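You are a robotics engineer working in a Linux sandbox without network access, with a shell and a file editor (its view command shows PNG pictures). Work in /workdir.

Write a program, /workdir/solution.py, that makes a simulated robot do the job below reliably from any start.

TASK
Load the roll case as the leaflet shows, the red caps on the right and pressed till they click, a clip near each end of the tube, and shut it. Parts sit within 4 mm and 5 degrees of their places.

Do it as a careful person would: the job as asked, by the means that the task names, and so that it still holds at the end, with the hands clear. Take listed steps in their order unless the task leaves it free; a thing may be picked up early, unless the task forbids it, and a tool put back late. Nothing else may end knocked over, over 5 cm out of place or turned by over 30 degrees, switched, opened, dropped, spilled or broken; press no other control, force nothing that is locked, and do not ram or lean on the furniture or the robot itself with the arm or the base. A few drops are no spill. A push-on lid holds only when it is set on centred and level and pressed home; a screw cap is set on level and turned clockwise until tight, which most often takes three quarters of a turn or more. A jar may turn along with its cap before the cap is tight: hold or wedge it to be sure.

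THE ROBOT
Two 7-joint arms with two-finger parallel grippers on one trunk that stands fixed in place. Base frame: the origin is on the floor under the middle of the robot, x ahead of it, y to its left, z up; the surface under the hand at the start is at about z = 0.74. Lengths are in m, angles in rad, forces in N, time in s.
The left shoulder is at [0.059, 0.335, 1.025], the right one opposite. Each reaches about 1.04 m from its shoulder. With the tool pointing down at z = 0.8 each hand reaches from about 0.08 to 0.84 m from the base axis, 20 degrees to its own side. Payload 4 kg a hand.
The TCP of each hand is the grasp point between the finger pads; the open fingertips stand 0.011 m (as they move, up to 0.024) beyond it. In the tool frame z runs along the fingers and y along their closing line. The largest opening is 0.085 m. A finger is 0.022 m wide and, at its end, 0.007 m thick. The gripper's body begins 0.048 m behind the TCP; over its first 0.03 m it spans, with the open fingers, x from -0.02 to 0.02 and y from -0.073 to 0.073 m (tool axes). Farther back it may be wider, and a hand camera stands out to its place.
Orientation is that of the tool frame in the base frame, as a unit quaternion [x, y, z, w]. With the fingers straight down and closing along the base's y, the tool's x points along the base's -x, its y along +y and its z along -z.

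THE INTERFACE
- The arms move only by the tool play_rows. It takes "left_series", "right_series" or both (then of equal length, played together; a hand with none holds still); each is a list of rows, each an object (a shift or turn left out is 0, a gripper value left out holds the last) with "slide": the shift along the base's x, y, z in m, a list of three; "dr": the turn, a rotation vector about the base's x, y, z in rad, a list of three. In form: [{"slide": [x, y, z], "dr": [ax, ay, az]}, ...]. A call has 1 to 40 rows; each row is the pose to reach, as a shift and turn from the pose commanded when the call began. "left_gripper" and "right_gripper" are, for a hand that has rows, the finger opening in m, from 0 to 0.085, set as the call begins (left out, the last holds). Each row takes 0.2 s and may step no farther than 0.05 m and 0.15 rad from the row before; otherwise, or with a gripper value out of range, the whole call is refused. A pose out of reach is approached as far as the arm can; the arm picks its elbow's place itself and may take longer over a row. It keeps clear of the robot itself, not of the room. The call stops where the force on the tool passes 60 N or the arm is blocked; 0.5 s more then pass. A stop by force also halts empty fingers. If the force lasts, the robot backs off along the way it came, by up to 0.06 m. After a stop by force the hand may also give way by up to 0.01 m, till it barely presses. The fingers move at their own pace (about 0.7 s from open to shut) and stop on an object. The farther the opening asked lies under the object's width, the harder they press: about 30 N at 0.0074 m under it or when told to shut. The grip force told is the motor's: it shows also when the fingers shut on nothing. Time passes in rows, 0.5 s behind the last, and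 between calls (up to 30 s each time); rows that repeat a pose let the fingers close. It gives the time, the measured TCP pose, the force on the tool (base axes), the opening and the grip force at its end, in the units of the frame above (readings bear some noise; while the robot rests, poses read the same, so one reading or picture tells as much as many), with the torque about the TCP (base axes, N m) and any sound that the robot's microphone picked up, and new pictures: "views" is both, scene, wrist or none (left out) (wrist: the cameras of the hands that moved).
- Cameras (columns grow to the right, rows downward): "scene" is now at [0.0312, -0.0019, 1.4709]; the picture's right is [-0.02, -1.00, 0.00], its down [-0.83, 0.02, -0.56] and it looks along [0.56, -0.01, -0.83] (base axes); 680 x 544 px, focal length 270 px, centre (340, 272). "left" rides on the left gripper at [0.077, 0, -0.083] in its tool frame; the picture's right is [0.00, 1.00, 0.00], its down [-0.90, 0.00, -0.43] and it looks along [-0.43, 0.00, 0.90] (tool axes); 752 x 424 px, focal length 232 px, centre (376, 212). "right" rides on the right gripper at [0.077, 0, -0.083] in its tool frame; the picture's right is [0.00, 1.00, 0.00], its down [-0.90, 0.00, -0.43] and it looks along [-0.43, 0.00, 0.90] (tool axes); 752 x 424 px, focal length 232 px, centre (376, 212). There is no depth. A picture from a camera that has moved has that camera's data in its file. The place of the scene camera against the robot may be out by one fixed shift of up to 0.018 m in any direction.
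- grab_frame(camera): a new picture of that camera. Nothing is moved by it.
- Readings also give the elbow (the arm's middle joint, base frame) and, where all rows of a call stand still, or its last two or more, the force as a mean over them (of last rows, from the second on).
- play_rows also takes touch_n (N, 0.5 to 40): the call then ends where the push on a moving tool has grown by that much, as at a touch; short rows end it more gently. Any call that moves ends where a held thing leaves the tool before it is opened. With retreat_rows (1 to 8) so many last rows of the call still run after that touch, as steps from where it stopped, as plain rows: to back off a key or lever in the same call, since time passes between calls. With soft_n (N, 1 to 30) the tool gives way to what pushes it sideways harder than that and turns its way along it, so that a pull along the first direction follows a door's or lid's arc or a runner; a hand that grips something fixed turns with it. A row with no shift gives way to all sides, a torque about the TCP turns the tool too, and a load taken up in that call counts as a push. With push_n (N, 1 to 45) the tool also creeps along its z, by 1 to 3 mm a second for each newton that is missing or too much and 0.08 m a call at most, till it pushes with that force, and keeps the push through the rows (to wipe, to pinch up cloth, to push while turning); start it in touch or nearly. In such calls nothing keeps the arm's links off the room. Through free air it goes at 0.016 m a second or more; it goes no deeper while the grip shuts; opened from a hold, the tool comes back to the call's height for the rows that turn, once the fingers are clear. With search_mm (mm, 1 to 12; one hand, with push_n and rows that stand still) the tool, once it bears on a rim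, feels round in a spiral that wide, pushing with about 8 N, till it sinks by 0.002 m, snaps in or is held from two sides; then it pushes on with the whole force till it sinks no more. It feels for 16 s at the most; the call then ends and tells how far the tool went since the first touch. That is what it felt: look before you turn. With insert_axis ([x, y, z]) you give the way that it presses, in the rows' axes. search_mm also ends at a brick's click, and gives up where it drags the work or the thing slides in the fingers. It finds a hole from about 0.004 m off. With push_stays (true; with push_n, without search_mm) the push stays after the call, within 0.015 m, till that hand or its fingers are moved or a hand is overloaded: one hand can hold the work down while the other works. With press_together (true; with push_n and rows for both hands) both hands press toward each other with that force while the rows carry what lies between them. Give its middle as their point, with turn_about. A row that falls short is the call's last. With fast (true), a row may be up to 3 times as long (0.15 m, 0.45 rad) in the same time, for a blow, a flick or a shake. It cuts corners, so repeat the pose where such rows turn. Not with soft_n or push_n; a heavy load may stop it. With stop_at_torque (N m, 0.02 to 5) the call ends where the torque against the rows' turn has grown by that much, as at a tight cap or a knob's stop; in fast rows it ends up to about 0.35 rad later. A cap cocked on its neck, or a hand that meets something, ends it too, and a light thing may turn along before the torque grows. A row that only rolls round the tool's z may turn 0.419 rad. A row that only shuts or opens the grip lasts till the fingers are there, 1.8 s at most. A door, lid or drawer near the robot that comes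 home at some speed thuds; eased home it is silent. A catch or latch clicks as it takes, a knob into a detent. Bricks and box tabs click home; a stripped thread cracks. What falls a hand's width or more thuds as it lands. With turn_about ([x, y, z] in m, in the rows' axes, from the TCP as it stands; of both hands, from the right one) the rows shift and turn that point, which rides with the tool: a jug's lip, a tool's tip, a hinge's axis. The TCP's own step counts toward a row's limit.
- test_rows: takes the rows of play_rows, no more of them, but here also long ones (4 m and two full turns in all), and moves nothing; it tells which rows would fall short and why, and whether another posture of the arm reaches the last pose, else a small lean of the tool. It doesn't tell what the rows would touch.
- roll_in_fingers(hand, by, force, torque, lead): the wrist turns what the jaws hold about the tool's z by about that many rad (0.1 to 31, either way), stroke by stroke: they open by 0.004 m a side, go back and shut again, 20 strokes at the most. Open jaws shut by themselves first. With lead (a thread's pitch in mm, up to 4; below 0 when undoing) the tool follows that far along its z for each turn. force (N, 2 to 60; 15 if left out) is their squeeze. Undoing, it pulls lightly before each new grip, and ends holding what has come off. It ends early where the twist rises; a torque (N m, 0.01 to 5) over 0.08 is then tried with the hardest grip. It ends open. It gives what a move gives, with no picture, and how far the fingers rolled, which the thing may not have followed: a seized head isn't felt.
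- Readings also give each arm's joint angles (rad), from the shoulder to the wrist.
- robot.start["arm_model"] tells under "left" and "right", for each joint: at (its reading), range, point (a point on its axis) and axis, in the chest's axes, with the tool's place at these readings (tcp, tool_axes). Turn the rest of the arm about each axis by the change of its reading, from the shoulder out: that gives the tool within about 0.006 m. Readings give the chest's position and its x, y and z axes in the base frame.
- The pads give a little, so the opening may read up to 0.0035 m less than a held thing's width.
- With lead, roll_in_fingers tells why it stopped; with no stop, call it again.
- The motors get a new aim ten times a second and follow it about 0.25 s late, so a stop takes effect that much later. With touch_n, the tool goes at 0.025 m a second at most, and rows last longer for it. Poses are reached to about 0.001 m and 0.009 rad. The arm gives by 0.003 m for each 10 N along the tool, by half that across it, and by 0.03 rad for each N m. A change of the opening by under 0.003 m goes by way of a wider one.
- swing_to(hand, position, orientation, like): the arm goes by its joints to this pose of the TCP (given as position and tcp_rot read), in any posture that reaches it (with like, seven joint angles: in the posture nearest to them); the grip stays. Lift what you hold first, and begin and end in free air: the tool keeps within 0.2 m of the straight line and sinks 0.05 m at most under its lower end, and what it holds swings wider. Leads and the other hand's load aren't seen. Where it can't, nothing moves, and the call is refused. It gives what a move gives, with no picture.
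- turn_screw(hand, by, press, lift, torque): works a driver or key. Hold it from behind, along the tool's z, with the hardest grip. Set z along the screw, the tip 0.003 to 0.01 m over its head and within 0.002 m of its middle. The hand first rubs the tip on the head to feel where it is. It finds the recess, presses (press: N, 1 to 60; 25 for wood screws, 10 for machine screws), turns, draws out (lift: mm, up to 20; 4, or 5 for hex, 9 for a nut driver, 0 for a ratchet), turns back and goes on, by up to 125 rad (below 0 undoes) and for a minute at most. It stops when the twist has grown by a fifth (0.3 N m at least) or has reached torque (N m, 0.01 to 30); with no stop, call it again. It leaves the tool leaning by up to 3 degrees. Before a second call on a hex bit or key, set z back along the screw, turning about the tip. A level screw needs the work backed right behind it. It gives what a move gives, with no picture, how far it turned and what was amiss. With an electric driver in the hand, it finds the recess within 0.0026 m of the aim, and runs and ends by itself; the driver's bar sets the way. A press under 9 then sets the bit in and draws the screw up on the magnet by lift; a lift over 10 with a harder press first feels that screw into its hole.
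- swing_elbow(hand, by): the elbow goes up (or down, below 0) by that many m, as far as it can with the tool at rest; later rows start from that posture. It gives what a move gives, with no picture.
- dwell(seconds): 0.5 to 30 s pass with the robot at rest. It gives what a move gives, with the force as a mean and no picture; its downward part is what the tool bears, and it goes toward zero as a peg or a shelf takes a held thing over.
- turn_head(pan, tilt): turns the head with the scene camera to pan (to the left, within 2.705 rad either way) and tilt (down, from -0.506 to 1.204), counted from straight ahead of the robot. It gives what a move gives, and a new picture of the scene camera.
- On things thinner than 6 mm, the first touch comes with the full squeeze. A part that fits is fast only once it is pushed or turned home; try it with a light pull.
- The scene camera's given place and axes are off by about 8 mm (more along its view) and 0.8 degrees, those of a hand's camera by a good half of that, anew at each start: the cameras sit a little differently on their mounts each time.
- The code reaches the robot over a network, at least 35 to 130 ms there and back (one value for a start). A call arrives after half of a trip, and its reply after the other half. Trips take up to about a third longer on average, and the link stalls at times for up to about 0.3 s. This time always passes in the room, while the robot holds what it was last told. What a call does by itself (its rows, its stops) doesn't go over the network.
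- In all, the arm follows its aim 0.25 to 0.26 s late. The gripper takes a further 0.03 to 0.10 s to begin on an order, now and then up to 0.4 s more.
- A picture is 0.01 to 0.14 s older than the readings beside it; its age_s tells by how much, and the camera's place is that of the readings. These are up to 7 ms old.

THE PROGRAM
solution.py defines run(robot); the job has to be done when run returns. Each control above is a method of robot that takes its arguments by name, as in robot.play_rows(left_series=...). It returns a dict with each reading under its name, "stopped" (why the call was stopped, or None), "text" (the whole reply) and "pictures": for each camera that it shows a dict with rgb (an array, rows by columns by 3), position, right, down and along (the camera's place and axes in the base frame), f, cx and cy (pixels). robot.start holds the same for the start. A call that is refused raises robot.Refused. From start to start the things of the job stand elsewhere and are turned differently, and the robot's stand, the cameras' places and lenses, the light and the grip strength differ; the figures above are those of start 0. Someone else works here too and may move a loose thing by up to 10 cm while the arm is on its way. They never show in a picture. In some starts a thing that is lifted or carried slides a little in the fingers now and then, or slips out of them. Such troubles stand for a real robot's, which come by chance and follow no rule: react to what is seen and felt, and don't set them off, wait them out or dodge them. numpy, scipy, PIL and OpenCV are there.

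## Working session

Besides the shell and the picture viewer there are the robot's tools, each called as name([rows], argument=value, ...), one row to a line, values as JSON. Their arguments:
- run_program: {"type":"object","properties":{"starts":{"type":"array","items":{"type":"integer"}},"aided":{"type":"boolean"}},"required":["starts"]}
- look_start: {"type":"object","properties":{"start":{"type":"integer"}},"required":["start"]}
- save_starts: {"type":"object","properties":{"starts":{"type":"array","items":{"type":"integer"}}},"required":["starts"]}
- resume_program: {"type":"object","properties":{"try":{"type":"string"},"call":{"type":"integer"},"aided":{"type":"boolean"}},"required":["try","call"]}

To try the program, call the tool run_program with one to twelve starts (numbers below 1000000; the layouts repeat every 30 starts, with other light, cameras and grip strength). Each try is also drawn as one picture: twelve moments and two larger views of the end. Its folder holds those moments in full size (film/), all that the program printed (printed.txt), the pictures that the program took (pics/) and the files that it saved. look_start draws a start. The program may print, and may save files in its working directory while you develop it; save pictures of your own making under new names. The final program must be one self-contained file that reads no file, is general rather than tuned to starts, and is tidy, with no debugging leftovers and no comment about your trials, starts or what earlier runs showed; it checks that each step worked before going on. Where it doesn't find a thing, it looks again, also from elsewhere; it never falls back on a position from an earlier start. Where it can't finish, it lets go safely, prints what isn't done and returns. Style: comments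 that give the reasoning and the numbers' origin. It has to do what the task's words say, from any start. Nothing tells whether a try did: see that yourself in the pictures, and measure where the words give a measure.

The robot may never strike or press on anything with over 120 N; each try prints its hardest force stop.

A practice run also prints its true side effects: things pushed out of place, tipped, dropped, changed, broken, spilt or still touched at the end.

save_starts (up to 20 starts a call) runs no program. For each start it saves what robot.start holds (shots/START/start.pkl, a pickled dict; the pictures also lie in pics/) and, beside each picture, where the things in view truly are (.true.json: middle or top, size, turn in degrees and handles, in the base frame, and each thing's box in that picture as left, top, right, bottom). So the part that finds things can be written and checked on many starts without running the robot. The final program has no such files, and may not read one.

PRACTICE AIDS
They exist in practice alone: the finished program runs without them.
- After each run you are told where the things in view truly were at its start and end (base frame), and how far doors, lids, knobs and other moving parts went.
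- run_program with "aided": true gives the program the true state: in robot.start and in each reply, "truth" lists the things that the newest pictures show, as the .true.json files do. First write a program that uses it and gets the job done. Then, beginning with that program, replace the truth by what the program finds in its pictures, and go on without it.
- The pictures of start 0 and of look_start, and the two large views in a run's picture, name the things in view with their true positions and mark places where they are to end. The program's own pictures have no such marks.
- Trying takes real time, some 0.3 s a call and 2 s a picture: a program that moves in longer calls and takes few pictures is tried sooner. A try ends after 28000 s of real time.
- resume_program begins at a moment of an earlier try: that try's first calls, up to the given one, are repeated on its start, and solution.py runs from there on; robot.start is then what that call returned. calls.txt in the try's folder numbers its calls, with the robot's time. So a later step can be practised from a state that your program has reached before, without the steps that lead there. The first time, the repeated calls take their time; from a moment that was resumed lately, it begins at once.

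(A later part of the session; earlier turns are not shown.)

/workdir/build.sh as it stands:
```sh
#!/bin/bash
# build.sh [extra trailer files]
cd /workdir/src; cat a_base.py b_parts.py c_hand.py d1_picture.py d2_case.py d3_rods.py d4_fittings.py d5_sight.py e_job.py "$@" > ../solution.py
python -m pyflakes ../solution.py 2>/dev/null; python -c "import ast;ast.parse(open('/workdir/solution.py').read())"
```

```bash
cd /workdir; cat src/e_job.py
```

```text
# ---------------------------------------------------------------- the job

class Job:
    def __init__(self, robot):
        reading = dict(robot.start)
        self.left, self.right = Hand(robot, "left", reading), Hand(robot, "right", reading)
        self.sight = Sight(robot, self.left, self.right)
        self.troubles = (Trouble, robot.Refused)
        self.done = False                   # the present step has let go of its part: no repeating it
        self.roll = self.tube = None        # as they sit in the right hand

    @property
    def case(self):
        return self.sight.case

    def in_case(self, x, y, z, axis, lean, depth):
        """Tool pose across the case's y axis, with the point `depth` beyond the TCP at x, y, z."""
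        return placing(Z * depth, self.case.at(x, y, z), across(axis * self.case.R[:, 1], axis * -lean))

    # ------------------------------------------------------------ picking up

    def take(self, hand, part, pose, opening, confirm=True):
        """Close on a part from the hover in front of it. A slight early touch is put up with."""
        hand.go(pose.back(30), grip=opening)
        hand.settle()
        if confirm:
            self.sight.confirm(hand, part)
        if not hand.go(pose, touch=4):
            short = norm(hand.pose.p - pose.p)
            hand.go(hand.aim.back(2))
            if short > 9:
                raise Trouble(f"the fingers met something above the {part.kind.name}")
        hand.grip(0)
        if abs(hand.gap - part.kind.width) > 3.5:
            hand.grip(opening)
            raise Trouble(f"the fingers missed the {part.kind.name}")
        return part.gripped(hand.pose)

    def pick_rod(self, hand, kind):
        """Pick a roll or the tube at its middle, a spindle next to its head. Gives it in tool axes."""
        finder, part = self.sight.rod(kind)
        if finder is not hand:
            finder.park()
        depth = 11 if kind.width > 20 else 15
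        shift = 30 - kind.length / 2 if kind is SPINDLE else 0
        grasps = [placing(Z * depth, part.p + part.axis * shift, across(axis, lean))
                  for lean in (0, 12, -12, 24, -24, 32, -32, 40, -40)
                  for axis in ([part.axis] if kind is SPINDLE else [part.toward(-X).axis, part.toward(X).axis])]
        hover, pose = hand.choose([pose.back(130), pose] for pose in grasps if hand.stretch(pose) < 215)
        hand.travel(hand.rise(), hover, grip=85)
        held = self.take(hand, part.toward(pose.R[:, 0]), pose, kind.width + (22 if kind.width > 20 else 13))
        hand.go(hand.aim.back(30), hand.aim.back(30).moved(Z * 90))
        return held

    def pick_fitting(self, hand, kind):
        """Pick a cap or a clip where the fingers have most room. Gives it in tool axes.
        A cap is taken by a leaning hand, which then clears the table with the cap level."""
        part, picture = self.sight.fitting(hand, kind)
        opening = kind.width + 11
        if abs(part.axis[2]) < 0.5:
            grasps = [placing(Z * 16, part.p, across(part.axis * way)) for way in (1, -1)]
        else:
            grasps = [placing(Z * (FINGER - (0 if kind is CAP else 3)), part.p, spin(Z * yaw * hand.sign) @ spin(Y * -lean) @ DOWN)
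                      for yaw in range(-20, 290, 10) for lean in ((22,) if kind is CAP else (0, 15))]

        def cost(pose):
            lean_and_yaw = hand.split(pose.R)
            return (max(clutter(picture, part, pose), 0.05) * 500 + max(0, hand.stretch(pose) - 170) / 2
                    + abs(lean_and_yaw[3] * hand.sign - 90) / 25 + norm(lean_and_yaw[:3]))

        grasps = sorted((pose for pose in grasps if self.sight.clear_of_case(pose, opening)), key=cost)
        hover, pose = hand.choose([pose.back(90), pose] for pose in grasps)
        hand.travel(hover)
        held = self.take(hand, part, pose, opening)
        hand.go(hand.aim.moved(Z * 90))
        return held

    # ------------------------------------------------------------ rolls and spindles

    def show(self, held):
        """The left hand holds a rod before the lid, for the right camera to see how it sits.
        The rod's end is kept near the robot's middle, where the right arm has room to look."""
        end = np.clip(-85 - self.case.p[1], -90, 40)
        pose = carrying(held, self.case.at(15, end + held.kind.length / 2, 170), -self.case.R[:, 1], 0)
        if held.kind is SPINDLE:            # its tip is swung clear of the lid before it is carried over
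            turned = self.left.drawn_in(Pose(self.left.aim.p, pose.R))
            self.left.travel(turned, pose.moved(-70 * self.case.R[:, 0]))
        self.left.travel(pose)
        held, _ = self.sight.held_rod(self.left, self.right, held)
        self.right.park()
        return held

    def lay_roll(self, kind, x):
        hand = self.left
        held = self.show(self.pick_rod(hand, kind))
        # No finger fits between the back roll and the back wall: that roll is set on the
        # front slope of its cradle by a leaning hand, and rolls home.
        x, z, lean = (x - 10, CRADLE_Z + 6, 35) if x > 50 else (x, CRADLE_Z, 15)

        def above(height):
            return carrying(held, self.case.at(x, 0, z + height), -self.case.R[:, 1], lean)

        hand.go(above(70))
        hand.settle()
        hand.go(above(-1), touch=3)
        if norm(hand.pose.p - above(0).p) > 7:
            raise Trouble(f"the {kind.name} did not go down into its cradle")
        self.sight.check_case()
        hand.grip(kind.width + 8)
        self.done, self.sight.empty = True, False
        hand.go(hand.aim.back(70))
        hand.park()

    def roll_at(self, x, y, z):
        """The pose in which the right hand has the roll of lane x at this place."""
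        return carrying(self.roll, self.case.at(x, y, z), self.case.R[:, 1], -self.roll_lean(x))

    @staticmethod
    def roll_lean(x):
        """At the back, the far finger has to pass over the back wall."""
        return 52 if x > 50 else 25

    def lift_roll(self, roll, x):
        """The right hand lifts a roll till the bottom of its core is level with the slots' bottoms."""
        hand = self.right
        pose = self.in_case(x - 1, -35, CRADLE_Z, 1, self.roll_lean(x), 16)
        hand.travel(pose.back(80), grip=46)
        self.roll = Part(roll.kind, vec(self.take(hand, roll, pose, 46, confirm=False).p[0], 0, 16), X)
        hand.go(self.roll_at(x, 0, 55), step=10)
        hand.settle()

    def thread_spindle(self, kind, x):
        """Feed a spindle through the left slot into the roll, as far as the fingers can take it."""
        left = self.left
        roll, _ = self.sight.laid(kind, x, CRADLE_Z)
        self.right.park()
        held = self.show(self.pick_rod(left, SPINDLE))

        def feed(depth, lean):
            # The core leaves 8 mm of play. It is used to keep the head high and near at first,
            # clear of the roll tray and the leaflet's stand.
            slope = min(5, math.degrees(5.5 / max(depth, 1)))
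            axis = self.case.R @ spin(Z * slope * (x > 50) * 0.8) @ spin(X * slope) @ -Y
            return carrying(held, self.case.at(x, WALL, 57) + axis * (depth - SPINDLE.length / 2), axis, lean)

        depths = (12, 30, 60, 90, 140, 220, held.end()[0] - 20)
        way = left.choose([feed(-10, lean).moved(Z * 60 - X * 20), feed(-10, lean)] + [feed(d, lean) for d in depths]
                          for lean in ((25, 35, 15) if x > 50 else (15, 25, 0)))
        left.travel(way[0])
        self.sight.check_case()
        left.go(way[1])
        self.lift_roll(roll, x)
        left.settle(about=held.end(), within=1.5)
        if not left.go(*way[2:], touch=8):
            raise Trouble("the spindle did not slide through the roll")
        left.grip(28)
        self.done = True
        left.go(left.aim.back(45))

    def behind_head(self, x, gap, z):
        """The nearly shut left fingers, their edge this gap behind the head of a spindle at home."""
        return self.in_case(x, WALL + HEAD + 11 + gap, z, -1, max(0, x / 4), 18)

    def push_spindle(self, kind, x):
        """Push the spindle's tip out through the right slot, and let the roll down."""
        left, right = self.left, self.right
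        if not right.trail:
            self.lift_roll(self.sight.laid(kind, x, CRADLE_Z)[0], x)
            left.travel(self.behind_head(x, 50, 190), grip=8)
        left.go(self.behind_head(x, 50, 95), self.behind_head(x, 50, 59), grip=8)
        for shift in round_about(2.5, self.case.R[:, 0], Z):
            right.go(self.roll_at(x, 0, 55).moved(shift))
            if left.go(self.behind_head(x, 16, 56), self.behind_head(x, 3, 50), touch=8):
                break
            left.go(self.behind_head(x, 40, 58))
        else:
            raise Trouble("the spindle did not pass the right wall")
        # Pressing the cap on will push the spindle, and the roll with it, some 2 mm to the left.
        right.go(self.roll_at(x, -1.5, CRADLE_Z + 1.5), step=6)
        left.go(self.behind_head(x, -2, 47), touch=3)
        left.go(left.aim.moved(self.case.R[:, 1] * 10), left.rise())
        right.grip(46)
        self.done = True
        right.go(right.aim.back(80))
        right.park()
        left.park()

    def trim(self, kind, measure, mend):
        """Shift a part along the case till it is well within the 4 mm allowed; a look is good to 1 mm."""
        for mends_left in (3, 2, 1, 0):
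            off = measure()
            if abs(off) < (2 if mends_left else 3.2):
                return
            if mends_left:
                mend(off)
        raise Trouble(f"the {kind.name} is {abs(off):.0f} mm off its place")

    def centre_rolls(self):
        """No finger fits round the back roll now, so the fingertips ride on a roll's shoulders and drag it."""
        hand = self.right

        def drag(off):
            pose = self.in_case(x, -35, CRADLE_Z + 1, 1, 22, FINGER + 12)
            hand.travel(pose.back(40), grip=28)
            hand.go(pose.back(8))
            hand.go(pose.back(-6), touch=3)
            hand.go(hand.aim.moved(self.case.R[:, 1] * -off), step=1.5)
            hand.go(hand.aim.back(40))

        for kind, x in LANES:
            self.trim(kind, lambda: self.case.local(self.sight.laid(kind, x, CRADLE_Z + 1)[0].p)[1], drag)
        hand.park()

    # ------------------------------------------------------------ caps

    def press_cap(self, x):
        """The left fingers back the spindle's head, or the press would slide the whole case."""
        left, right = self.left, self.right
        held = self.pick_fitting(right, CAP)
        axis = self.case.R[:, 1]

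        def cap_at(short, lean):
            return carrying(held, self.case.at(x, -WALL - 11 - short, SLOT_Z), axis, lean)

        way = right.choose([cap_at(70, lean).moved(Z * 110), cap_at(28, lean).moved(Z * 60), cap_at(24, lean), cap_at(-4, lean)]
                           for lean in (0, -15, -30, 15))
        right.travel(*way[:2])
        self.sight.check_case()
        right.go(way[2])
        left.travel(self.behind_head(x, 14, 190), grip=8)
        left.go(self.behind_head(x, 14, 47))
        left.go(self.behind_head(x, -2, 47), touch=2.5)
        right.settle(about=held.p)
        right.heard = ""
        for shift in round_about(3, Z, self.case.R[:, 0]):
            right.go(way[2].moved(shift))
            right.go(way[3].moved(shift), touch=14)
            for _ in range(3):
                if "snap" not in right.heard and norm(right.force) < 20:
                    right.go(right.aim.moved(axis * 2.5), hold=1)
            # Without the snap, only a cap that stands a light pull is on.
            if "snap" in right.heard or self.stands_pull(right, way[2].moved(shift)):
                break
        else:
            raise Trouble("the cap did not click")
        left.go(left.aim.moved(axis * 15))
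        right.grip(36)
        self.done = True
        right.go(right.aim.back(50))
        left.park()
        right.park()

    def stands_pull(self, hand, goal):
        """Ease off the push, then pull with less than the 8 N at which the case slides."""
        hand.go(hand.pose.moved(unit(goal.p - hand.pose.p) * 3))
        return not hand.go(goal, touch=5)

    # ------------------------------------------------------------ the tube and its clips

    def hold_out(self, side, aside=0):
        """The right hand holds one end of the tube out to the left: near the robot's middle and
        some 0.5 m ahead, where both arms have room. Gives the tube, its axis toward that end."""
        x, y = np.clip(480 - self.case.p[0], -110, 20), np.clip(-140 - self.case.p[1], -190, -110)
        self.right.travel(carrying(self.tube, self.case.at(x, y - aside, 185), self.case.R[:, 1] * side, 0))
        return self.tube.out_of(self.right.pose).toward(Y)

    def has_clip(self, side):
        """Look at one end of the tube, and at how the tube sits in the fingers."""
        self.hold_out(side)
        self.tube, picture = self.sight.held_rod(self.right, self.left, self.tube)
        self.left.park()
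        return any(place > 30 for place in clips_on(picture, self.tube.out_of(self.right.pose).toward(Y)))

    def fit_clip(self, side):
        left = self.left
        self.hold_out(side, 190)            # out there it turns clear of the lid
        if self.has_clip(side):
            return
        self.hold_out(side, 190)
        clip = self.pick_fitting(left, CLIP).toward(Z - X)
        left.park()
        tube = self.hold_out(side)

        def clip_at(y, lean):
            return carrying(clip, tube.p + tube.axis * y, -tube.axis, lean)

        # A clip that lay flat is held across the fingers; the hand then rolls away from the other's camera.
        way = left.choose([clip_at(240, lean).moved(Z * 40), clip_at(175, lean), clip_at(158, lean), clip_at(CLIP_Y, lean)]
                          for lean in ((0, 30, -30) if clip.axis[2] > 0.7 else (70, 55, 80, 40)))
        left.travel(*way[:2])
        left.settle(about=clip.p, within=0.6)
        for shift in round_about(1.8, Z, self.case.R[:, 0]):
            if left.go(way[1].moved(shift), way[2].moved(shift), touch=4, step=5):
                break
            left.go(left.aim.moved(tube.axis * 5))
        else:
            raise Trouble("the clip did not go on")
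        left.go(way[3].moved(shift), step=15)
        left.settle(about=clip.p)
        left.grip(34)
        left.go(left.aim.moved(tube.axis * 90))
        left.park()
        if not self.has_clip(side):
            raise Trouble("the clip is not on the tube")

    def fit_tube(self):
        hand = self.right
        self.tube = self.pick_rod(hand, TUBE)
        for side in (-1, 1):
            self.attempt(self.fit_clip, side, hands=[self.left])

        def above(height):
            return carrying(self.tube, self.case.at(POCKET_X, 0, POCKET_Z + height), self.case.R[:, 1], 0)

        hand.travel(above(60))
        self.sight.check_case()
        hand.go(above(28))
        hand.settle()
        for shift in round_about(2, self.case.R[:, 1], self.case.R[:, 0]):     # it has 2 mm of play at each end
            hand.go(above(28).moved(shift))
            hand.go(above(-1).moved(shift), touch=3)
            if hand.pose.p[2] < above(4).p[2]:
                break
        else:
            raise Trouble("the tube did not go down into its pockets")
        hand.grip(24)
        self.done = True
        hand.go(hand.aim.back(80))

    def place_clips(self):
        """The clips can still be slid along the tube where it lies."""
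        hand = self.right

        def measure():
            tube, picture = self.sight.laid(TUBE, POCKET_X, POCKET_Z)
            places = [side * place for place in clips_on(picture, tube)]
            if not places or max(places) < 30:
                raise Trouble("a clip is not seen on the tube")
            return side * (max(places) - CLIP_Y) + self.case.local(tube.p)[1]

        def slide(off):
            pose = self.in_case(POCKET_X, side * CLIP_Y + off, POCKET_Z, 1, 0, 18)
            hand.travel(pose.back(70), grip=32)
            self.take(hand, Part(CLIP, pose.at(0, 0, 18), pose.R[:, 0]), pose, 32, confirm=False)
            hand.go(hand.aim.moved(self.case.R[:, 1] * -off), step=3)
            hand.grip(32)
            hand.go(hand.aim.back(70))

        for side in (1, -1):
            self.trim(CLIP, measure, slide)
        hand.park()

    # ------------------------------------------------------------ the lid

    def swing_lid(self):
        """The lid's edge rides loosely between the fingers: the far one tips it over the top,
        the near one lets it down."""
        def edge(hand, y, angle, offset, reach=15):
            lean = 32 + 16 * (1 - angle / LID_OPEN)
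            point = HINGE + Y * y + spin(Y * angle) @ (-X * LID)
            pose = self.in_case(*point, -hand.sign, lean, 22 - reach)
            return pose.moved(self.case.R @ spin(Y * -lean) @ X * offset)

        def way(hand, y):
            arc = ((112, -12), (104, -21), (96, -21), (88, -16), (75, 0), (60, 10), (45, 16), (30, 16), (15, 16), (6, 16), (1, 16))
            return ([edge(hand, y, 112, -12, -45)] + [edge(hand, y, *spot) for spot in arc]
                    + [edge(hand, y, 0, 16, -25)])

        hand, y = min(((hand, y) for hand in (self.left, self.right) for y in range(-120, 121, 30)),
                      key=lambda c: max(c[0].stretch(pose) for pose in way(*c)) + abs(c[1]) / 5)
        poses = way(hand, y)
        hand.grip(45)
        hand.travel(poses[0])
        self.sight.check_case()
        hand.go(poses[1], touch=4)
        self.sight.lid_touched = True
        hand.go(*poses[2:-3], step=12)
        hand.go(*poses[-3:], step=5)
        hand.park()

    def shut_lid(self):
        def clicked():
            return "click" in self.left.heard + self.right.heard

        if self.sight.lid_is_open():
            self.left.heard = self.right.heard = ""
            self.swing_lid()
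        if not clicked() and not self.sight.lid_is_open():
            hand, pose = self.right, self.in_case(-95, 0, RIM + 4, 1, 10, FINGER)      # over the catch
            hand.travel(pose.moved(Z * 130), grip=8)
            hand.go(pose.moved(Z * -4), touch=20)
            hand.park()
        if not clicked():
            raise Trouble("the lid did not click shut")

    # ------------------------------------------------------------ the whole

    def withdraw(self, hand):
        """Put back what a hand holds, the way it came, and take the hand aside."""
        way, hand.trail = hand.trail[::-1], []
        try:
            if way and hand.gap > 5:
                hand.go(*way[:-3], step=48)
                hand.go(*way[-3:], touch=4)
        except self.troubles:               # the way back is barred: set it down where it is
            hand.go(hand.aim.moved(Z * (TABLE + FINGER - hand.aim.p[2])), touch=4)
        hand.grip(min(85, hand.gap + 9))
        if hand.aim.p[2] < TABLE + 150:
            hand.go(hand.aim.back(50))
        hand.park()

    def attempt(self, step, *arguments, hands=()):
        """Try a step up to three times. Each try finds its parts anew."""
        for tries_left in (2, 1, 0):
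            self.done = False
            try:
                if self.left.parked and self.right.parked:
                    self.sight.follow_case()
                return step(*arguments)
            except self.troubles as trouble:
                print(trouble)
                for hand in hands or (self.left, self.right):
                    self.withdraw(hand)
                if self.done:
                    return None
                if not tries_left:
                    raise

    def run(self):
        plan = [("find the case", self.sight.survey)]
        for kind, x in LANES:
            plan += [(f"lay the {kind.name} in", self.lay_roll, kind, x), ("thread its spindle", self.thread_spindle, kind, x),
                     ("push it home", self.push_spindle, kind, x)]
        plan += [(f"cap the spindle of the {kind.name}", self.press_cap, x) for kind, x in LANES]
        plan += [("centre the rolls", self.centre_rolls), ("put the clips on the tube and lay it in", self.fit_tube),
                 ("set the clips' places", self.place_clips), ("shut the lid", self.shut_lid)]
        try:
            self.left.park()
            self.right.park()
            while plan:
                self.attempt(*plan[0][1:])
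                del plan[0]
        except self.troubles:
            print("Not done: " + "; ".join(entry[0] for entry in plan))


def run(robot):
    Job(robot).run()
```

```bash
cd /workdir; cat src/d1_picture.py src/d3_rods.py src/d4_fittings.py src/d5_sight.py
```

```text
# ---------------------------------------------------------------- pictures

def grid(origin, down, right, rows, columns):
    """Points origin + r * down + c * right for all given r and c."""
    return origin + np.asarray(rows)[:, None, None] * down + np.asarray(columns)[None, :, None] * right


def steps(half, step=1.0):
    """Evenly spaced values from -half to half, with 0 among them."""
    return np.arange(-round(half / step), round(half / step) + 1) * step


def peak(values, places):
    """The place of the greatest value, between the samples if need be."""
    k = int(np.argmax(values))
    if 0 < k < len(values) - 1:
        a, b, c = values[k - 1:k + 2]
        return places[k] + (places[1] - places[0]) * (a - c) / min(2 * (a - 2 * b + c), -1e-9)
    return places[k]


class Picture:
    """A pinhole camera's picture. `mount` corrects the camera's given place (3 shifts, 3 turns)."""

    def __init__(self, shot, mount):
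        self.rgb = np.asarray(shot["rgb"], np.float32)
        self.given = Pose(1000 * np.array(shot["position"]),
                          np.column_stack([shot["right"], shot["down"], shot["along"]]))
        self.f, self.centre = shot["f"], vec(shot["cx"], shot["cy"]) - 0.5
        self.correct(mount)

    def correct(self, mount):
        self.eye = Pose(self.given.world(mount[:3]), self.given.R @ spin(mount[3:]))

    def pixels(self, points):
        q = self.eye.local(points)
        return self.centre + self.f * q[..., :2] / np.maximum(q[..., 2:], 1)

    def spot(self, pixel, z):
        """Where the ray of a pixel meets the height z."""
        ray = self.eye.R @ np.append((pixel - self.centre) / self.f, 1)
        return self.eye.p + ray * (z - self.eye.p[2]) / min(ray[2], -0.01)

    def colours(self, points):
        """The colours seen at a grid of points."""
        return cv2.remap(self.rgb, self.pixels(points).astype(np.float32), None, cv2.INTER_LINEAR,
                         borderMode=cv2.BORDER_REPLICATE)

    def shows(self, points):
        """Which points are in the picture. In a hand's, the gripper fills the rows below 240."""
        u, v = np.moveaxis(self.pixels(points), -1, 0)
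        height, width = self.rgb.shape[:2]
        return (u > 1) & (u < width - 2) & (v > 1) & (v < (height - 2 if height > 500 else 240))


def meeting(pictures, points):
    """Where the cameras' rays through one point each come nearest to each other."""
    rays = [unit(point - picture.eye.p) for picture, point in zip(pictures, points)]
    off_ray = [np.eye(3) - np.outer(ray, ray) for ray in rays]
    level = np.outer(Z, Z) * 1e-3           # a single ray leaves the height as it is
    return np.linalg.solve(sum(off_ray) + level, sum(m @ p for m, p in zip(off_ray, points)) + level @ points[0])


# ---------------------------------------------------------------- finding rods

def spot_rods(picture, kind, centre, reach, turn=90, toward=X):
    """Level rods of about this kind's size that are lighter than the ground on both sides,
    with their middles within reach of the centre and at its height. The clearest comes first."""
    inner, outer = round(kind.width / 6 - 1), round(kind.width / 3.2 + 2)
    ss, ts = steps(reach + 150, 5), steps(reach + 40, 2)
    peaks = []
    for angle in steps(turn, 2):
        axis = spin(Z * angle) @ toward
        points = grid(centre, axis, np.cross(Z, axis), ss, ts)
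        red = cv2.blur(picture.colours(points)[..., 0], (3, 1))     # both trays are darkest in red
        on = np.minimum(np.roll(red, inner, 1), np.roll(red, -inner, 1))
        beside = np.maximum(np.roll(red, outer, 1), np.roll(red, -outer, 1))
        ridge = np.maximum(1 - beside / (on + 1), -0.2) * picture.shows(points)
        score = cv2.blur(ridge, (1, round(kind.length / 10) * 2 - 1)) * (np.hypot(*np.ix_(ss, ts)) < reach)
        for i, j in np.argwhere((score > 0.15) & (score == cv2.dilate(score, np.ones((41, 9))))):
            peaks.append(Part(kind, points[i, j], axis, score[i, j]))
    rods = []
    for rod in sorted(peaks, key=lambda rod: -rod.score):
        if all(norm(np.cross(rod.p - other.p, other.axis)) > kind.width + 12 or norm(rod.p - other.p) > 250
               for other in rods):
            rods.append(rod)
    return rods


def facing(picture, rod):
    """Unit vectors square to a rod: toward the camera, and across the line of sight."""
    side = unit(np.cross(rod.axis, rod.p - picture.eye.p))
    return np.cross(rod.axis, side), side


def fit_sides(picture, rod, plane, span, reach, pivot=None):
    """The rod, shifted and turned within a plane (given by its normal) till both of its
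    outlines lie on edges. Only the stretch `span` along it is looked at. At the pivot,
    where fingers hold it, it cannot be far off."""
    front, side = facing(picture, rod)
    radius = rod.kind.width / 2
    half = round(2 * radius / math.sqrt(1 - (radius / ((picture.eye.p - rod.p) @ front)) ** 2))
    ss, ts = np.arange(*span, 2.0), steps(half / 2 + reach + 3, 0.5)
    points = grid(rod.p, rod.axis, side, ss, ts)
    slope = cv2.GaussianBlur(np.gradient(picture.colours(points), axis=1), (0, 0), 1, sigmaY=1.5)
    # The root lets a faint edge all along count for more than a bright gleam here and there.
    edge = np.sqrt(np.minimum(np.linalg.norm(slope, axis=2), 30)) * picture.shows(points)
    pair = np.sqrt(edge[:, :-2 * half] * edge[:, 2 * half:])
    seen = pair[:, pair.shape[1] // 2] > 0
    if seen.sum() < 15:
        raise Trouble(f"the {rod.kind.name} is not in sight")
    ss, pair, shifts = ss[seen], pair[seen], steps(reach, 0.5)
    share = np.linspace(0, 1, len(ss))
    columns = 2 * (shifts[:, None, None] * (1 - share) + shifts[None, :, None] * share + reach + 3)
    fit = ndimage.map_coordinates(pair, np.broadcast_arrays(np.arange(len(ss)), columns), order=1).mean(2)
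    if pivot is not None:
        share = (pivot - ss[0]) / (ss[-1] - ss[0])
        fit -= np.maximum(abs(shifts[:, None] * (1 - share) + shifts * share) - 3, 0) / 10
    i, j = np.unravel_index(fit.argmax(), fit.shape)
    ends = []
    for s, t in ((ss[0], peak(fit[:, j], shifts)), (ss[-1], peak(fit[i], shifts))):
        ray = rod.p + rod.axis * s + side * t - picture.eye.p
        ends.append(picture.eye.p + ray * ((rod.p - picture.eye.p) @ plane) / (ray @ plane))
    axis = unit(ends[1] - ends[0])
    return Part(rod.kind, ends[0] - axis * ss[0], axis, fit[i, j])


def skin(picture, rod, ss, arc):
    """Points on the rod's surface within `arc` degrees of the line that faces the camera."""
    front, side = facing(picture, rod)
    angles = np.radians(steps(arc, 10))
    ring = rod.kind.width / 2 * (np.outer(np.cos(angles), front) + np.outer(np.sin(angles), side))
    return rod.p + np.outer(ss, rod.axis)[:, None] + ring


def fit_ends(picture, rod, marks, reach):
    """The rod, shifted along itself till edges cross it at the marks (mm from its middle)."""
    shifts, fits = steps(reach, 0.5), []
    for mark in marks:
        points = skin(picture, rod, mark + shifts, 40)
        step = np.gradient(picture.colours(points).mean(1), axis=0) * picture.shows(points).all(1)[:, None]
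        fits.append(np.sqrt(np.linalg.norm(ndimage.gaussian_filter1d(step, 2, axis=0), axis=1)))
    joint = np.prod([ndimage.maximum_filter1d(fit, 7) + fit / 10 for fit in fits], axis=0)
    near = abs(shifts - shifts[joint.argmax()]) <= 3
    shift = np.mean([peak(fit[near], shifts[near]) for fit in fits])
    return Part(rod.kind, rod.p + rod.axis * shift, rod.axis, min(fit[near].max() for fit in fits))


def tell_apart(picture, rod):
    """The rod with its ends fitted. A thin one is the tube or a spindle, whose bright shaft is
    32 mm longer; the spindle's axis is made to point from its broad head to its tip."""
    if rod.kind.width > 20:
        return fit_ends(picture, rod, (-150, 150), 25)
    tube = fit_ends(picture, Part(TUBE, rod.p, rod.axis), (-155, 155), 35)
    shaft = fit_ends(picture, rod, (-171, 171), 35)
    if tube.score > shaft.score:
        return tube
    axis = shaft.toward(X).axis
    return Part(SPINDLE, shaft.p - axis * HEAD / 2, axis, shaft.score)


def sort_rolls(rods, pictures):
    """Give the rolls their kinds. The parchment is tan. The foil mirrors the dark tray, and is
    darker than the film; the film is loaded last, so a lone white roll is the film."""
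    def colour(rod):
        return np.mean([picture.colours(skin(picture, rod, steps(110, 4), 70)).mean((0, 1)) for picture in pictures], 0)

    rolls = sorted((rod for rod in rods if rod.kind.width > 20), key=lambda rod: -colour(rod)[0])
    whites = [FILM, FOIL]
    for rod in rolls:
        red, _, blue = colour(rod)
        rod.kind = PAPER if blue < 0.65 * red else whites.pop(0) if whites else None
    return rods


# ---------------------------------------------------------------- finding caps and clips

def tint(kind, rgb):
    """How red (for a cap) or blue (for a clip) a colour is, whatever its brightness.
    Counting blue with red keeps out the tan of the parchment and of the fittings' tray."""
    red, green, blue = np.moveaxis(rgb, -1, 0)
    return (red + blue - 2 * green if kind is CAP else 3 * (blue - red)) / (red + green + blue + 90)


def spot_fittings(picture, kind, centre, reach):
    """Small patches of this kind's colour on the level of the centre, the clearest first."""
    points = grid(centre, X, Y, steps(reach, 2), steps(reach, 2))
    colour, seen = tint(kind, picture.colours(points)), picture.shows(points)
    if kind is CLIP:                        # fill its bore, through which the ground may show
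        colour = cv2.morphologyEx(cv2.GaussianBlur(colour, (0, 0), 0.7), cv2.MORPH_CLOSE, np.ones((9, 9)))
    colour = cv2.GaussianBlur(colour, (0, 0), 2.5 if kind is CLIP else 2)
    ground = np.maximum(cv2.morphologyEx(colour, cv2.MORPH_OPEN, np.ones((25, 25))), np.median(colour[seen]))
    score = (colour - ground) * seen
    parts = []
    for i, j in np.argwhere((score > 0.06) & (score == cv2.dilate(score, np.ones((11, 11))))):
        near = np.s_[max(i - 8, 0):i + 9, max(j - 8, 0):j + 9]
        parts.append(Part(kind, points[near][score[near] > score[i, j] / 2].mean(0), -Z, score[i, j]))
    return sorted(parts, key=lambda part: -part.score)


def outline(picture, part):
    """48 pixels spread evenly round a part's silhouette, and the outward directions there."""
    front, side = facing(picture, part)
    angles = np.radians(np.arange(0, 360, 10))
    ring = part.kind.width / 2 * (np.outer(np.cos(angles), front) + np.outer(np.sin(angles), side))
    hull = cv2.convexHull(picture.pixels([part.end(1) + ring, part.end(-1) + ring]).reshape(-1, 2).astype(np.float32))
    hull = np.vstack([hull[:, 0], hull[0]])
    run = np.append(0, np.cumsum(np.hypot(*np.diff(hull, axis=0).T)))
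    pixels = np.column_stack([np.interp(np.arange(48) / 48 * run[-1], run, c) for c in hull.T])
    along = np.roll(pixels, -1, 0) - np.roll(pixels, 1, 0)
    return pixels, along[:, ::-1] * (1, -1) / np.hypot(*along.T)[:, None]


def match_outline(picture, part, reach):
    """Slide a part's silhouette over the picture, by up to reach (mm), to where it has edges all
    round and the part's colour within. Gives the part there, at the same height."""
    pixels, outward = outline(picture, part)
    shifts = steps(reach * picture.f / picture.eye.local(part.p)[2], 0.5)
    slides = grid(0, vec(1, 0), vec(0, 1), shifts, shifts).reshape(-1, 1, 2)
    inner, outer = (cv2.remap(picture.rgb, (pixels + slides + outward * d).astype(np.float32), None, cv2.INTER_LINEAR)
                    for d in (-1.2, 1.2))
    edge = np.sqrt(np.minimum(np.linalg.norm(inner - outer, axis=2), 90)) / 10
    fit = (edge + np.clip(tint(part.kind, inner) - tint(part.kind, outer), -0.2, 0.2) * 2).mean(1).reshape(len(shifts), -1)
    i, j = np.unravel_index(fit.argmax(), fit.shape)
    pixel = picture.pixels(part.p) + (peak(fit[:, j], shifts), peak(fit[i], shifts))
    return Part(part.kind, picture.spot(pixel, part.p[2]), part.axis, fit[i, j])


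def fit_fitting(pictures, part, reach):
    """The part moved to where it fits all pictures."""
    for limit in (reach, 3):
        seen = [match_outline(picture, part, limit) for picture in pictures]
        part = Part(part.kind, meeting(pictures, [q.p for q in seen]), part.axis, min(q.score for q in seen))
    return part


def clips_on(picture, tube):
    """How far from the tube's middle the blue stretches on it are."""
    ss = steps(170, 0.5)
    points = skin(picture, Part(CLIP, tube.p, tube.axis), ss, 30)
    blue = tint(CLIP, picture.colours(points).mean(1))
    blue = (blue - np.median(blue)) * picture.shows(points).all(1)
    labels, count = ndimage.label(blue > max(blue.max() / 2, 0.12))
    stretches = [ss[labels == k + 1] for k in range(count)]
    return [float(stretch.mean()) for stretch in stretches if np.ptp(stretch) > CLIP.length * 0.6]


def clutter(picture, part, pose):
    """How much is in the way of the open fingers: the edges in their footprints, seen from above."""
    ahead = unit(np.cross(pose.R[:, 1], -Z))
    foot = vec(*pose.at(0, 0, FINGER)[:2], TABLE + 9)
    near = part.kind.width / 2 + 3
    worst = 0.0
    for side in (1, -1):
        patch = picture.colours(grid(foot, ahead, pose.R[:, 1] * side, steps(15), np.arange(near, near + 14)))
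        patch = np.log(cv2.GaussianBlur(patch, (0, 0), 0.8) + 20)
        worst = max(worst, np.percentile(np.linalg.norm(np.gradient(patch, axis=(0, 1)), axis=(0, 3)), 95))
    return worst


# ---------------------------------------------------------------- where to look from

EYE = Pose(vec(77, 0, -83), spin(Y * -25.5) @ np.column_stack([Y, -X, Z]))     # in the tool's axes
GAZE = spin(Y * -8) @ Z                 # the middle of what the gripper leaves in sight
WORKPLACE = vec(480, 0, TABLE)          # with 620 mm round it, all that the hands can reach
HEAD_TURNS = ((0, 0.95), (0.35, 0.85), (-0.35, 1.05))


class Sight:
    """Finds things: roughly with the head's camera, then closely with a hand's."""

    def __init__(self, robot, left, right):
        self.robot, self.left, self.right = robot, left, right
        self.case, self.empty, self.lid_touched = None, True, False
        self.head_error = np.zeros(3)
        self.watched = None                 # the case's pose as the head sees it, and how clearly

    def look(self, hand):
        return Picture(self.robot.grab_frame(camera=hand.side)["pictures"][hand.side], hand.mount)

    def overviews(self):
        """Pictures of the table, each with the head turned elsewhere."""
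        for pan, tilt in HEAD_TURNS:
            picture = Picture(self.robot.turn_head(pan=pan, tilt=tilt)["pictures"]["scene"], np.zeros(6))
            picture.correct(np.append(self.head_error @ picture.given.R, np.zeros(3)))
            yield picture

    def view(self, hand, target, yaws, distance, aside=0.0):
        """A picture of the target from above, the camera `aside` along the fingers' closing line.
        The hand takes the first yaw that suits, and leans if the arm is too short or too long."""
        level = unit((target - hand.shoulder) * vec(1, 1, 0))
        poses = []
        for lean in (0, 15, -15, 30):
            for yaw in yaws:
                R = spin(np.cross(level, Z) * lean) @ spin(Z * yaw) @ DOWN
                poses.append(placing(EYE.p + GAZE * distance - Y * aside, target, R))
        hand.go(hand.rise(), grip=85)
        hand.travel(*hand.choose([pose.moved(Z * max(0, TABLE + 190 - pose.p[2])), pose] for pose in poses
                                 if hand.stretch(pose) < 220 and self.clear_of_case(pose, 85)))
        return self.look(hand)

    def clear_of_case(self, pose, opening):
        """Whether the fingers, their links and the camera keep off the case and its open lid."""
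        corners = [(11, opening / 2 + 7, FINGER - 12 * (opening / 85) ** 2), (11, opening / 2 + 14, -15), (20, opening / 2 + 35, -35),
                   (20, 73, -48), (45, 45, -120)]
        points = [(x * i, y * j, z) for x, y, z in corners for i in (1, -1) for j in (1, -1)]
        x, y, z = self.case.local(pose.world(points + [(100, 25, -70), (100, -25, -70)])).T
        box = (abs(x) < 110) & (abs(y) < WALL + 22) & (z < np.where((x < -100) & (abs(y) < WALL - 8), 40, RIM + 4))
        lid = (x > HINGE[0] - 15 + 0.4 * (z - RIM)) & (abs(y) < WALL + 15) & (z < RIM + LID)
        return not (box | lid).any()

    def on_table(self, part):
        """Whether a part is neither in the case nor one of the pictures on the leaflet behind it."""
        x, y, _ = self.case.local(part.p)
        return x < 130 and (x < -112 or abs(y) > WALL + 30) and part.p[0] > 150 and abs(part.p[1]) < 540

    def survey(self):
        """Find the case, and by it the errors of all three cameras."""
        for picture in self.overviews():
            try:
                rough = self.case = find_print(picture, Pose(WORKPLACE, np.eye(3)), 260, 40)
                break
            except Trouble:
                continue
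        else:
            raise Trouble("the case is not in sight")
        self.watched = fit_case(next(self.overviews()), rough, 12, 3.2)
        views = [self.views_of_print(hand) for hand in (self.right, self.left)]
        self.check_case()
        self.case, (self.right.mount, self.left.mount), misfit = adjust(self.case, views)
        if misfit > 0.6:
            raise Trouble("the views of the case do not agree")
        self.head_error += self.case.p - rough.p
        self.watched = self.watched[0].moved(self.case.p - rough.p), self.watched[1]

    def case_moved(self, least):
        """How the head sees the case, if that is clearly more than `least` mm from before.
        The head's errors are the same in both sights, so the difference is good to 2 mm."""
        picture = next(self.overviews())
        before, clearness = self.watched
        _, stayed = fit_case(picture, before, 0, 0)
        if stayed < clearness - 0.02:
            now, score = fit_case(picture, before, 112, 16)
            if score > stayed + 0.035 and max(norm(now.at(0, y, 0) - before.at(0, y, 0)) for y in (-WALL, WALL)) > least:
                return now, score
        return None

    def check_case(self):
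        """An arm may hide much of the case, so only a large move counts."""
        if self.case_moved(14):
            raise Trouble("the case has been moved")

    def follow_case(self):
        """With both arms aside: find the case again if it has been moved."""
        moved = self.watched and not self.lid_touched and self.case_moved(2.5)
        if moved and self.empty:
            self.survey()
        elif moved:
            before, now = self.watched[0], moved[0]
            self.case, self.watched = Pose(self.case.p + now.p - before.p, now.R @ before.R.T @ self.case.R), moved

    def lid_is_open(self):
        """Half of the watched edges are the open lid's."""
        before, clearness = self.watched
        return not self.lid_touched or fit_case(next(self.overviews()), before, 8, 1.6)[1] > clearness - 0.06

    def views_of_print(self, hand):
        """Turned and leaning views, the highest first: they tell a camera's error from the case's."""
        views = []
        for x, y, z, yaw, lean in ((-20, 0, 150, 0, 10), (-40, 30, 100, 30, 10), (-10, -50, 150, 90, 0),
                                   (-50, 20, 120, 150, 0), (-20, 0, 95, 90, 22), (0, 10, 105, 0, 25)):
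            pose = Pose(self.case.at(x, y * hand.sign, z),
                        self.case.R @ spin(Y * -lean) @ spin(Z * yaw * hand.sign) @ DOWN)
            pose = hand.drawn_in(pose, 215)
            if not (self.clear_of_case(pose, 85) and hand.can(pose)):
                continue
            hand.travel(pose, grip=85)
            picture = self.look(hand)
            try:
                self.case = find_print(picture, self.case, 110, 10)
            except Trouble:
                continue
            letters = find_letters(picture, self.case)
            if len(letters) >= 5:
                views.append((picture, letters))
        hand.park()
        if len(views) < 3:
            raise Trouble(f"the {hand.side} camera cannot read the case's print")
        return views

    def rod(self, kind):
        """A loose roll, spindle or tube; of several, the leftmost."""
        thick = kind.width > 20
        like, level = (FOIL, Z * 22) if thick else (SPINDLE, Z * 24)    # axes' heights in the trays
        for turn, picture in zip((30, 90, 90), self.overviews()):
            rough = [rod for rod in spot_rods(picture, like, WORKPLACE + level, 620, turn)
                     if rod.score > 10 / turn and self.on_table(rod)]
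            while rough:
                first = rough[0]
                group = [rod for rod in rough[:4] if norm(rod.p - first.p) < 170 and abs(rod.axis @ first.axis) > 0.98]
                rough = [rod for rod in rough if rod not in group]
                hand = self.left if first.p[1] > 0 else self.right
                try:
                    return hand, self.rod_among(hand, kind, group)
                except Trouble:
                    hand.park()
        raise Trouble(f"no {kind.name} is in sight")

    def rod_among(self, hand, kind, group):
        """Look at some rods from two places, the picture's long side along them."""
        like, axis = group[0].kind, group[0].toward(X).axis
        middle = (max(group, key=lambda rod: rod.p[1]).p + min(group, key=lambda rod: rod.p[1]).p) / 2
        yaws = [heading(axis) + 90 * hand.sign, heading(axis) - 90 * hand.sign]
        top = self.view(hand, middle, yaws, 270)
        slanted = self.view(hand, middle, [heading(axis), heading(axis) + 180], 300, 110 * hand.sign)
        rods = []
        for rod in spot_rods(top, like, middle, 130, 6, axis)[:len(group) + 1]:
            if rod.score > 0.3:
                rod = fit_sides(top, rod, Z, (-135, 135), 6)
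                rods.append(tell_apart(top, rod))
        rods = [rod for rod in sort_rolls(rods, (top, slanted)) if rod.kind is kind and rod.score > 1.5]
        if not rods:
            raise Trouble(f"none of these is the {kind.name}")
        rod = max(rods, key=lambda rod: rod.p[1])
        p = meeting((top, slanted), (rod.p, fit_sides(slanted, rod, Z, (-100, 100), 10).p))
        if p[2] < rod.p[2] - 8:             # it is not in its tray's rests
            rod.p = vec(p[0], p[1], max(p[2], TABLE + kind.width / 2))
        return rod

    def held_rod(self, holder, observer, held):
        """How a rod sits in the holder's fingers. The other hand looks at its end from the front,
        where the plain lid is behind it."""
        kind, tool = held.kind, holder.pose
        part = held.out_of(tool).toward(-Y * holder.sign)
        ways = []
        for lean in (50, 42, 34):
            for distance, yaw in ((215, 0), (215, 20), (190, 0)):
                R = self.case.R @ spin(Z * yaw * -observer.sign) @ spin(Y * -lean) @ DOWN
                pose = placing(EYE.p + spin(Y * -17) @ Z * distance, part.end() - part.axis * 25, R)
                ways.append([pose.back(60), pose])
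        observer.travel(*observer.choose(ways))
        picture = self.look(observer)
        grip = (tool.p - part.p) @ part.axis
        part = fit_sides(picture, part, tool.R[:, 1], (max(kind.length / 2 - 170, 30), kind.length / 2 - 12),
                         (kind.length / 2 - grip) / 10, grip)
        ended = fit_ends(picture, part, (kind.length / 2,), 15)
        if part.score < 2.5 or ended.score < 1.5:
            raise Trouble(f"the {kind.name} is not seen in the {holder.side} hand")
        return ended.within(tool).toward(X), picture

    def laid(self, kind, x, z):
        """A roll or the tube as it lies in the case, and the picture of it."""
        part = Part(kind, self.case.at(x, 0, z), self.case.R[:, 1])
        picture = self.view(self.right, part.p, [heading(self.case.R[:, 0])], 215)
        part = fit_sides(picture, part, Z, (-135, 135), 10)
        ended = fit_ends(picture, part, (-kind.length / 2, kind.length / 2), 7)
        if part.score < 2.5:
            raise Trouble(f"the {kind.name} is not seen in its place")
        return ended, picture

    def fitting(self, hand, kind):
        """A loose cap or clip, the one most to this hand's side, and a picture from over it."""
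        for least, picture in zip((0.17, 0.14, 0.1), self.overviews()):
            rough = [part for part in spot_fittings(picture, kind, WORKPLACE + Z * 15, 560)
                     if part.score > least and self.on_table(part)]
            for part in sorted(rough[:3], key=lambda part: -part.p[1] * hand.sign):
                try:
                    return self.fitting_near(hand, part)
                except Trouble:
                    continue
            hand.park()
        raise Trouble(f"no {kind.name} is in sight")

    def fitting_near(self, hand, rough):
        kind = rough.kind
        yaws = [yaw * hand.sign for yaw in (60, 100, 20, 150, 200)]
        slanted = self.view(hand, rough.p, yaws, 170, 100 * hand.sign)
        top = self.view(hand, rough.p, yaws, 180)
        near = [part for part in spot_fittings(top, kind, rough.p, 70) if part.score > 0.09]
        if not near:
            raise Trouble(f"the {kind.name} is gone")
        x, y, _ = min(near, key=lambda part: norm(part.p - rough.p)).p
        guesses = [Part(kind, vec(x, y, TABLE + 2 + kind.length / 2), -Z)]
        guesses += [Part(kind, vec(x, y, TABLE + 2 + kind.width / 2), spin(Z * yaw) @ X) for yaw in range(0, 180, 6)]
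        part = max((match_outline(top, guess, 5) for guess in guesses), key=lambda part: part.score)
        part = fit_fitting((top, slanted), part, 5)
        if part.score < 0.75:
            raise Trouble(f"this is no {kind.name}")
        return part, top

    def confirm(self, hand, part):
        """Someone may have moved the part since it was found."""
        picture = self.look(hand)
        if part.kind.length < 100:
            there = match_outline(picture, part, 4).score > 0.63
        else:
            grip = (hand.pose.p - part.p) @ part.axis
            there = fit_sides(picture, part, Z, (grip - 20, grip + 90), 4).score > 2.5
        if not there:
            raise Trouble(f"the {part.kind.name} has been moved")
```

```bash
cd /workdir; cat src/z_dev.py; cat dev/brief.sh dev/seg.sh dev/resume.sh; cat src/z_resume.py; ls runs | tail -8
```

```text
# ======== development only
import pickle, builtins, sys, traceback
LOGF = open('log.txt', 'w')
ST = {'n': 0, 'all': [], 'job': None}
np.set_printoptions(precision=1, suppress=True, linewidth=200)
def print(*a):
    builtins.print('!!', *a, file=LOGF, flush=True); builtins.print(*a)
def log(*a):
    builtins.print(*a, file=LOGF, flush=True)
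def tparts(kind):
    out = []
    for t in ST['all']:
        if t['name'] == kind.name:
            a = spin(Z * (t['yaw'] + 90)) @ spin(Y * (t['tilt'] - 90)) @ X
            out.append(Part(kind, 1000 * np.array(t['centre']), a if kind.length > 100 or t['tilt'] > 45 else -Z))
    return out
def err(part):
    c = tparts(part.kind)
    return (part.p - min(c, key=lambda q: norm(q.p - part.p)).p) if c else np.full(3, np.nan)
class Spy:
    def __init__(self, robot):
        self.r, self.start, self.Refused, self.calls = robot, robot.start, robot.Refused, 0
    def __getattr__(self, name):
        def call(**k):
            self.calls += 1
            try:
                reply = getattr(self.r, name)(**k)
            except self.Refused as e:
                log('REFUSED', name, str(e)[:200]); raise
            job = ST['job']
            if reply.get('truth'): ST['all'] = reply['truth']
            if name in ('grab_frame', 'turn_head'):
                cam = k.get('camera', 'scene'); ST['n'] += 1
                f = sys._getframe(1); names = []
                while f and len(names) < 5: names.append(f.f_code.co_name); f = f.f_back
                tag = [n for n in names if n not in ('look', 'view', 'overviews', 'case_moved')][0].replace('_', '')
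                p = dict(reply['pictures'][cam]); p.update(truth=reply.get('truth') or [], cam=cam, tag=tag, case=job.case and (job.case.p, job.case.R),
                    tools={h.side: (h.pose.p, h.pose.R, h.gap) for h in (job.left, job.right)}, head_error=job.sight.head_error,
                    mount={'left': job.left.mount, 'right': job.right.mount, 'scene': np.zeros(6)}[cam])
                pickle.dump(p, open(f"p{ST['n']:03d}_{cam}_{tag}.pkl", 'wb')); log(f"  pic {ST['n']} {cam} {tag}")
            elif name == 'test_rows':
                for s in ('left', 'right'):
                    if reply.get(s + " hand would fall short"): log('   test', s, reply[s + " hand would fall short"][:140])
            else:
                s = k.get('hand') or ('left' if 'left_series' in k else 'right'); hand = getattr(job, s)
                P = Pose(1000 * np.array(reply[s + '_position']), Rotation.from_quat(reply[s + '_tcp_rot']).as_matrix())
                ex = [l[:150] for l in reply['text'].split('\n') if not l.startswith(('time_s', 'left_', 'right_', 'chest', 'head pan')) and 'joints allow' not in l]
                near = ''
                if hand.trail and reply.get('truth'):
                    c = [(norm((P.local(1000 * np.array(t['centre'])) - [0, 0, 15]) * [0.1, 1, 1]), i, t) for i, t in enumerate(reply['truth']) if 'tray' not in t['name'] and 'case' not in t['name']]
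                    if c: t = min(c)[2]; near = f" HOLD {t['name'][-8:]} {P.local(1000 * np.array(t['centre']))} t{t['tilt']}"
                log(f"{s[0]} #{self.calls} {name if name != 'play_rows' else ''} {reply['time_s']:.1f} {P.p.round()} F{reply[s + '_ft_force']} g{1000 * reply[s + '_finger_gap']:.1f} q{np.round(reply[s + '_joint angles'], 1).tolist()} s{Hand(self.r, s, reply).swivel()[0]:.0f}{near}", *ex)
            return reply
        return call
def wrap(cls, name, after=None, before=False):
    old = getattr(cls, name)
    def new(self, *a, **k):
        if before: log('STEP', name, *[getattr(x, 'name', getattr(x, 'side', x)) for x in a], '#', ST['spy'].calls)
        r = old(self, *a, **k)
        if after: after(self, r, *a)
        return r
    new.__name__ = name
    setattr(cls, name, new)
def a_survey(s, r):
    t = [t for t in ST['all'] if t['name'] == 'roll case']
    log('SEE case', s.case.p, round(heading(s.case.R[:, 0]), 2), t and (t[0]['centre'], t[0]['yaw'] + 90), s.left.mount, s.right.mount, s.head_error)
wrap(Sight, 'survey', a_survey)
_clips_on = clips_on
def clips_on(p, t):
    r = _clips_on(p, t); log('SEE clips', np.round(r, 1), 'true', [round(float((c.p - t.p) @ t.axis), 1) for c in tparts(CLIP) if norm(np.cross(c.p - t.p, t.axis)) < 8]); return r
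_fit_case = fit_case
def fit_case(p, g, reach, turn):
    r = _fit_case(p, g, reach, turn); log('SEE fitcase', reach, g.local(r[0].p)[:2], round(heading((g.R.T @ r[0].R)[:, 0]), 2), round(float(r[1]), 3)); return r
wrap(Sight, 'rod', lambda s, r, kind: log('SEE rod', kind.name, r[1].p, 'err', err(r[1]), round(r[1].score, 1)))
wrap(Sight, 'held_rod', lambda s, r, h, o, held: log('SEE held', held.kind.name, held.p, r[0].p, 'tilt', round(math.degrees(r[0].axis[2]), 1), 'err', err(r[0].out_of(h.pose)) @ h.pose.R))
wrap(Sight, 'laid', lambda s, r, kind, x, z: log('SEE laid', kind.name, s.case.local(r[0].p), 'err', err(r[0]) @ s.case.R, round(r[0].score, 1)))
wrap(Sight, 'fitting', lambda s, r, h, kind: log('SEE fitting', kind.name, r[0].p, r[0].axis, 'err', err(r[0]), round(r[0].score, 2)))
for n in ('lay_roll', 'thread_spindle', 'push_spindle', 'press_cap', 'centre_rolls', 'fit_tube', 'fit_clip', 'place_clips', 'shut_lid', 'withdraw'):
    wrap(Job, n, before=True)
_init = Job.__init__
def init(self, robot):
    _init(self, robot); ST['job'] = self
Job.__init__ = init
_run = run
def run(robot):
    ST['spy'] = Spy(robot)
    try:
        _run(ST['spy'])
    except Exception:
        print(traceback.format_exc()[-700:])
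    for k in (PAPER, FOIL, FILM, SPINDLE, CAP, TUBE, CLIP):
        if ST['all'] and ST['job'].case: log('AT', k.name, [ST['job'].case.local(q.p).round(1).tolist() for q in tparts(k)])
#!/bin/bash
# brief.sh NNN [pattern] [width]
for d in /workdir/runs/$1_start*; do echo "== $d"; grep -hE "${2:-^!!|REFUSED|Error|heard: [^s]|left the|slid}" $d/log.txt | cut -c1-${3:-200}; done
#!/bin/bash
# seg.sh RUN/START from-call to-call : compact log between calls
awk -v a=$2 -v b=$3 '{ if (match($0,/^[lr] #[0-9]+/)) n=substr($0,4,RLENGTH-3)+0; if (n>=a && n<=b) print }' /workdir/runs/${1/\//_start}/log.txt | sed -E "s/, /,/g; s/  +/ /g; ${Q:-s/ q\[[^]]*\]//;} s/\. / /g; s/stopped in row ([0-9]+) \([a-z]+ hand\): the force on the tool changed.*/TOUCH/" | cut -c1-${4:-140}
#!/bin/bash
# resume.sh RUN/START PICNUMBER 'python statements on job (;-separated)'
cd /workdir; python - "$@" <<'P'
import sys,glob,pickle,numpy as np
run,n,code=sys.argv[1].replace('/','_start'),int(sys.argv[2]),sys.argv[3]
fs=[f for f in sorted(glob.glob(f'runs/{run}/p*.pkl')) if int(f.split('/')[-1][1:4])<=n]
P=[pickle.load(open(f,'rb')) for f in fs]; m={p['cam']:p['mount'].tolist() for p in P}; p=P[-1]
open('src/z_resume.py','w').write(f'''
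def resumed(job):
    s = job.sight; s.case = Pose(np.array({p['case'][0].tolist()}), np.array({p['case'][1].tolist()})); s.empty = False
    job.left.mount, job.right.mount, s.head_error = np.array({m['left']}), np.array({m['right']}), np.array({p['head_error'].tolist()})
    s.watched = fit_case(next(s.overviews()), s.case, 12, 3.2)
    {code}
Job.run = resumed
''')
P
./build.sh z_dev.py z_resume.py

def resumed(job):
    s = job.sight; s.case = Pose(np.array([443.51589972348864, 50.03800890373184, 740.0]), np.array([[0.9992313618387573, 0.03920058058068124, 0.0], [-0.03920058058068124, 0.9992313618387574, 0.0], [0.0, 0.0, 0.9999999999999999]])); s.empty = False
    job.left.mount, job.right.mount, s.head_error = np.array([5.147602540334455, 2.318287422982981, -6.383407696826193, -0.4894445001171084, -0.6452630596194234, 0.6847756223403393]), np.array([2.8443399853159237, -7.060043286932558, -10.423469052467032, 0.10899906740303289, 0.4083507427049015, 0.14333409570071645]), np.array([-10.075518916671115, 6.595398781020521, 0.0])
    s.watched = fit_case(next(s.overviews()), s.case, 12, 3.2)
    job.attempt(job.fit_tube); job.attempt(job.place_clips); job.attempt(job.shut_lid)
Job.run = resumed
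027_start2
028_start2
029_start2
030_start2
031_start6
031_start68
031_start74
031_start87
```

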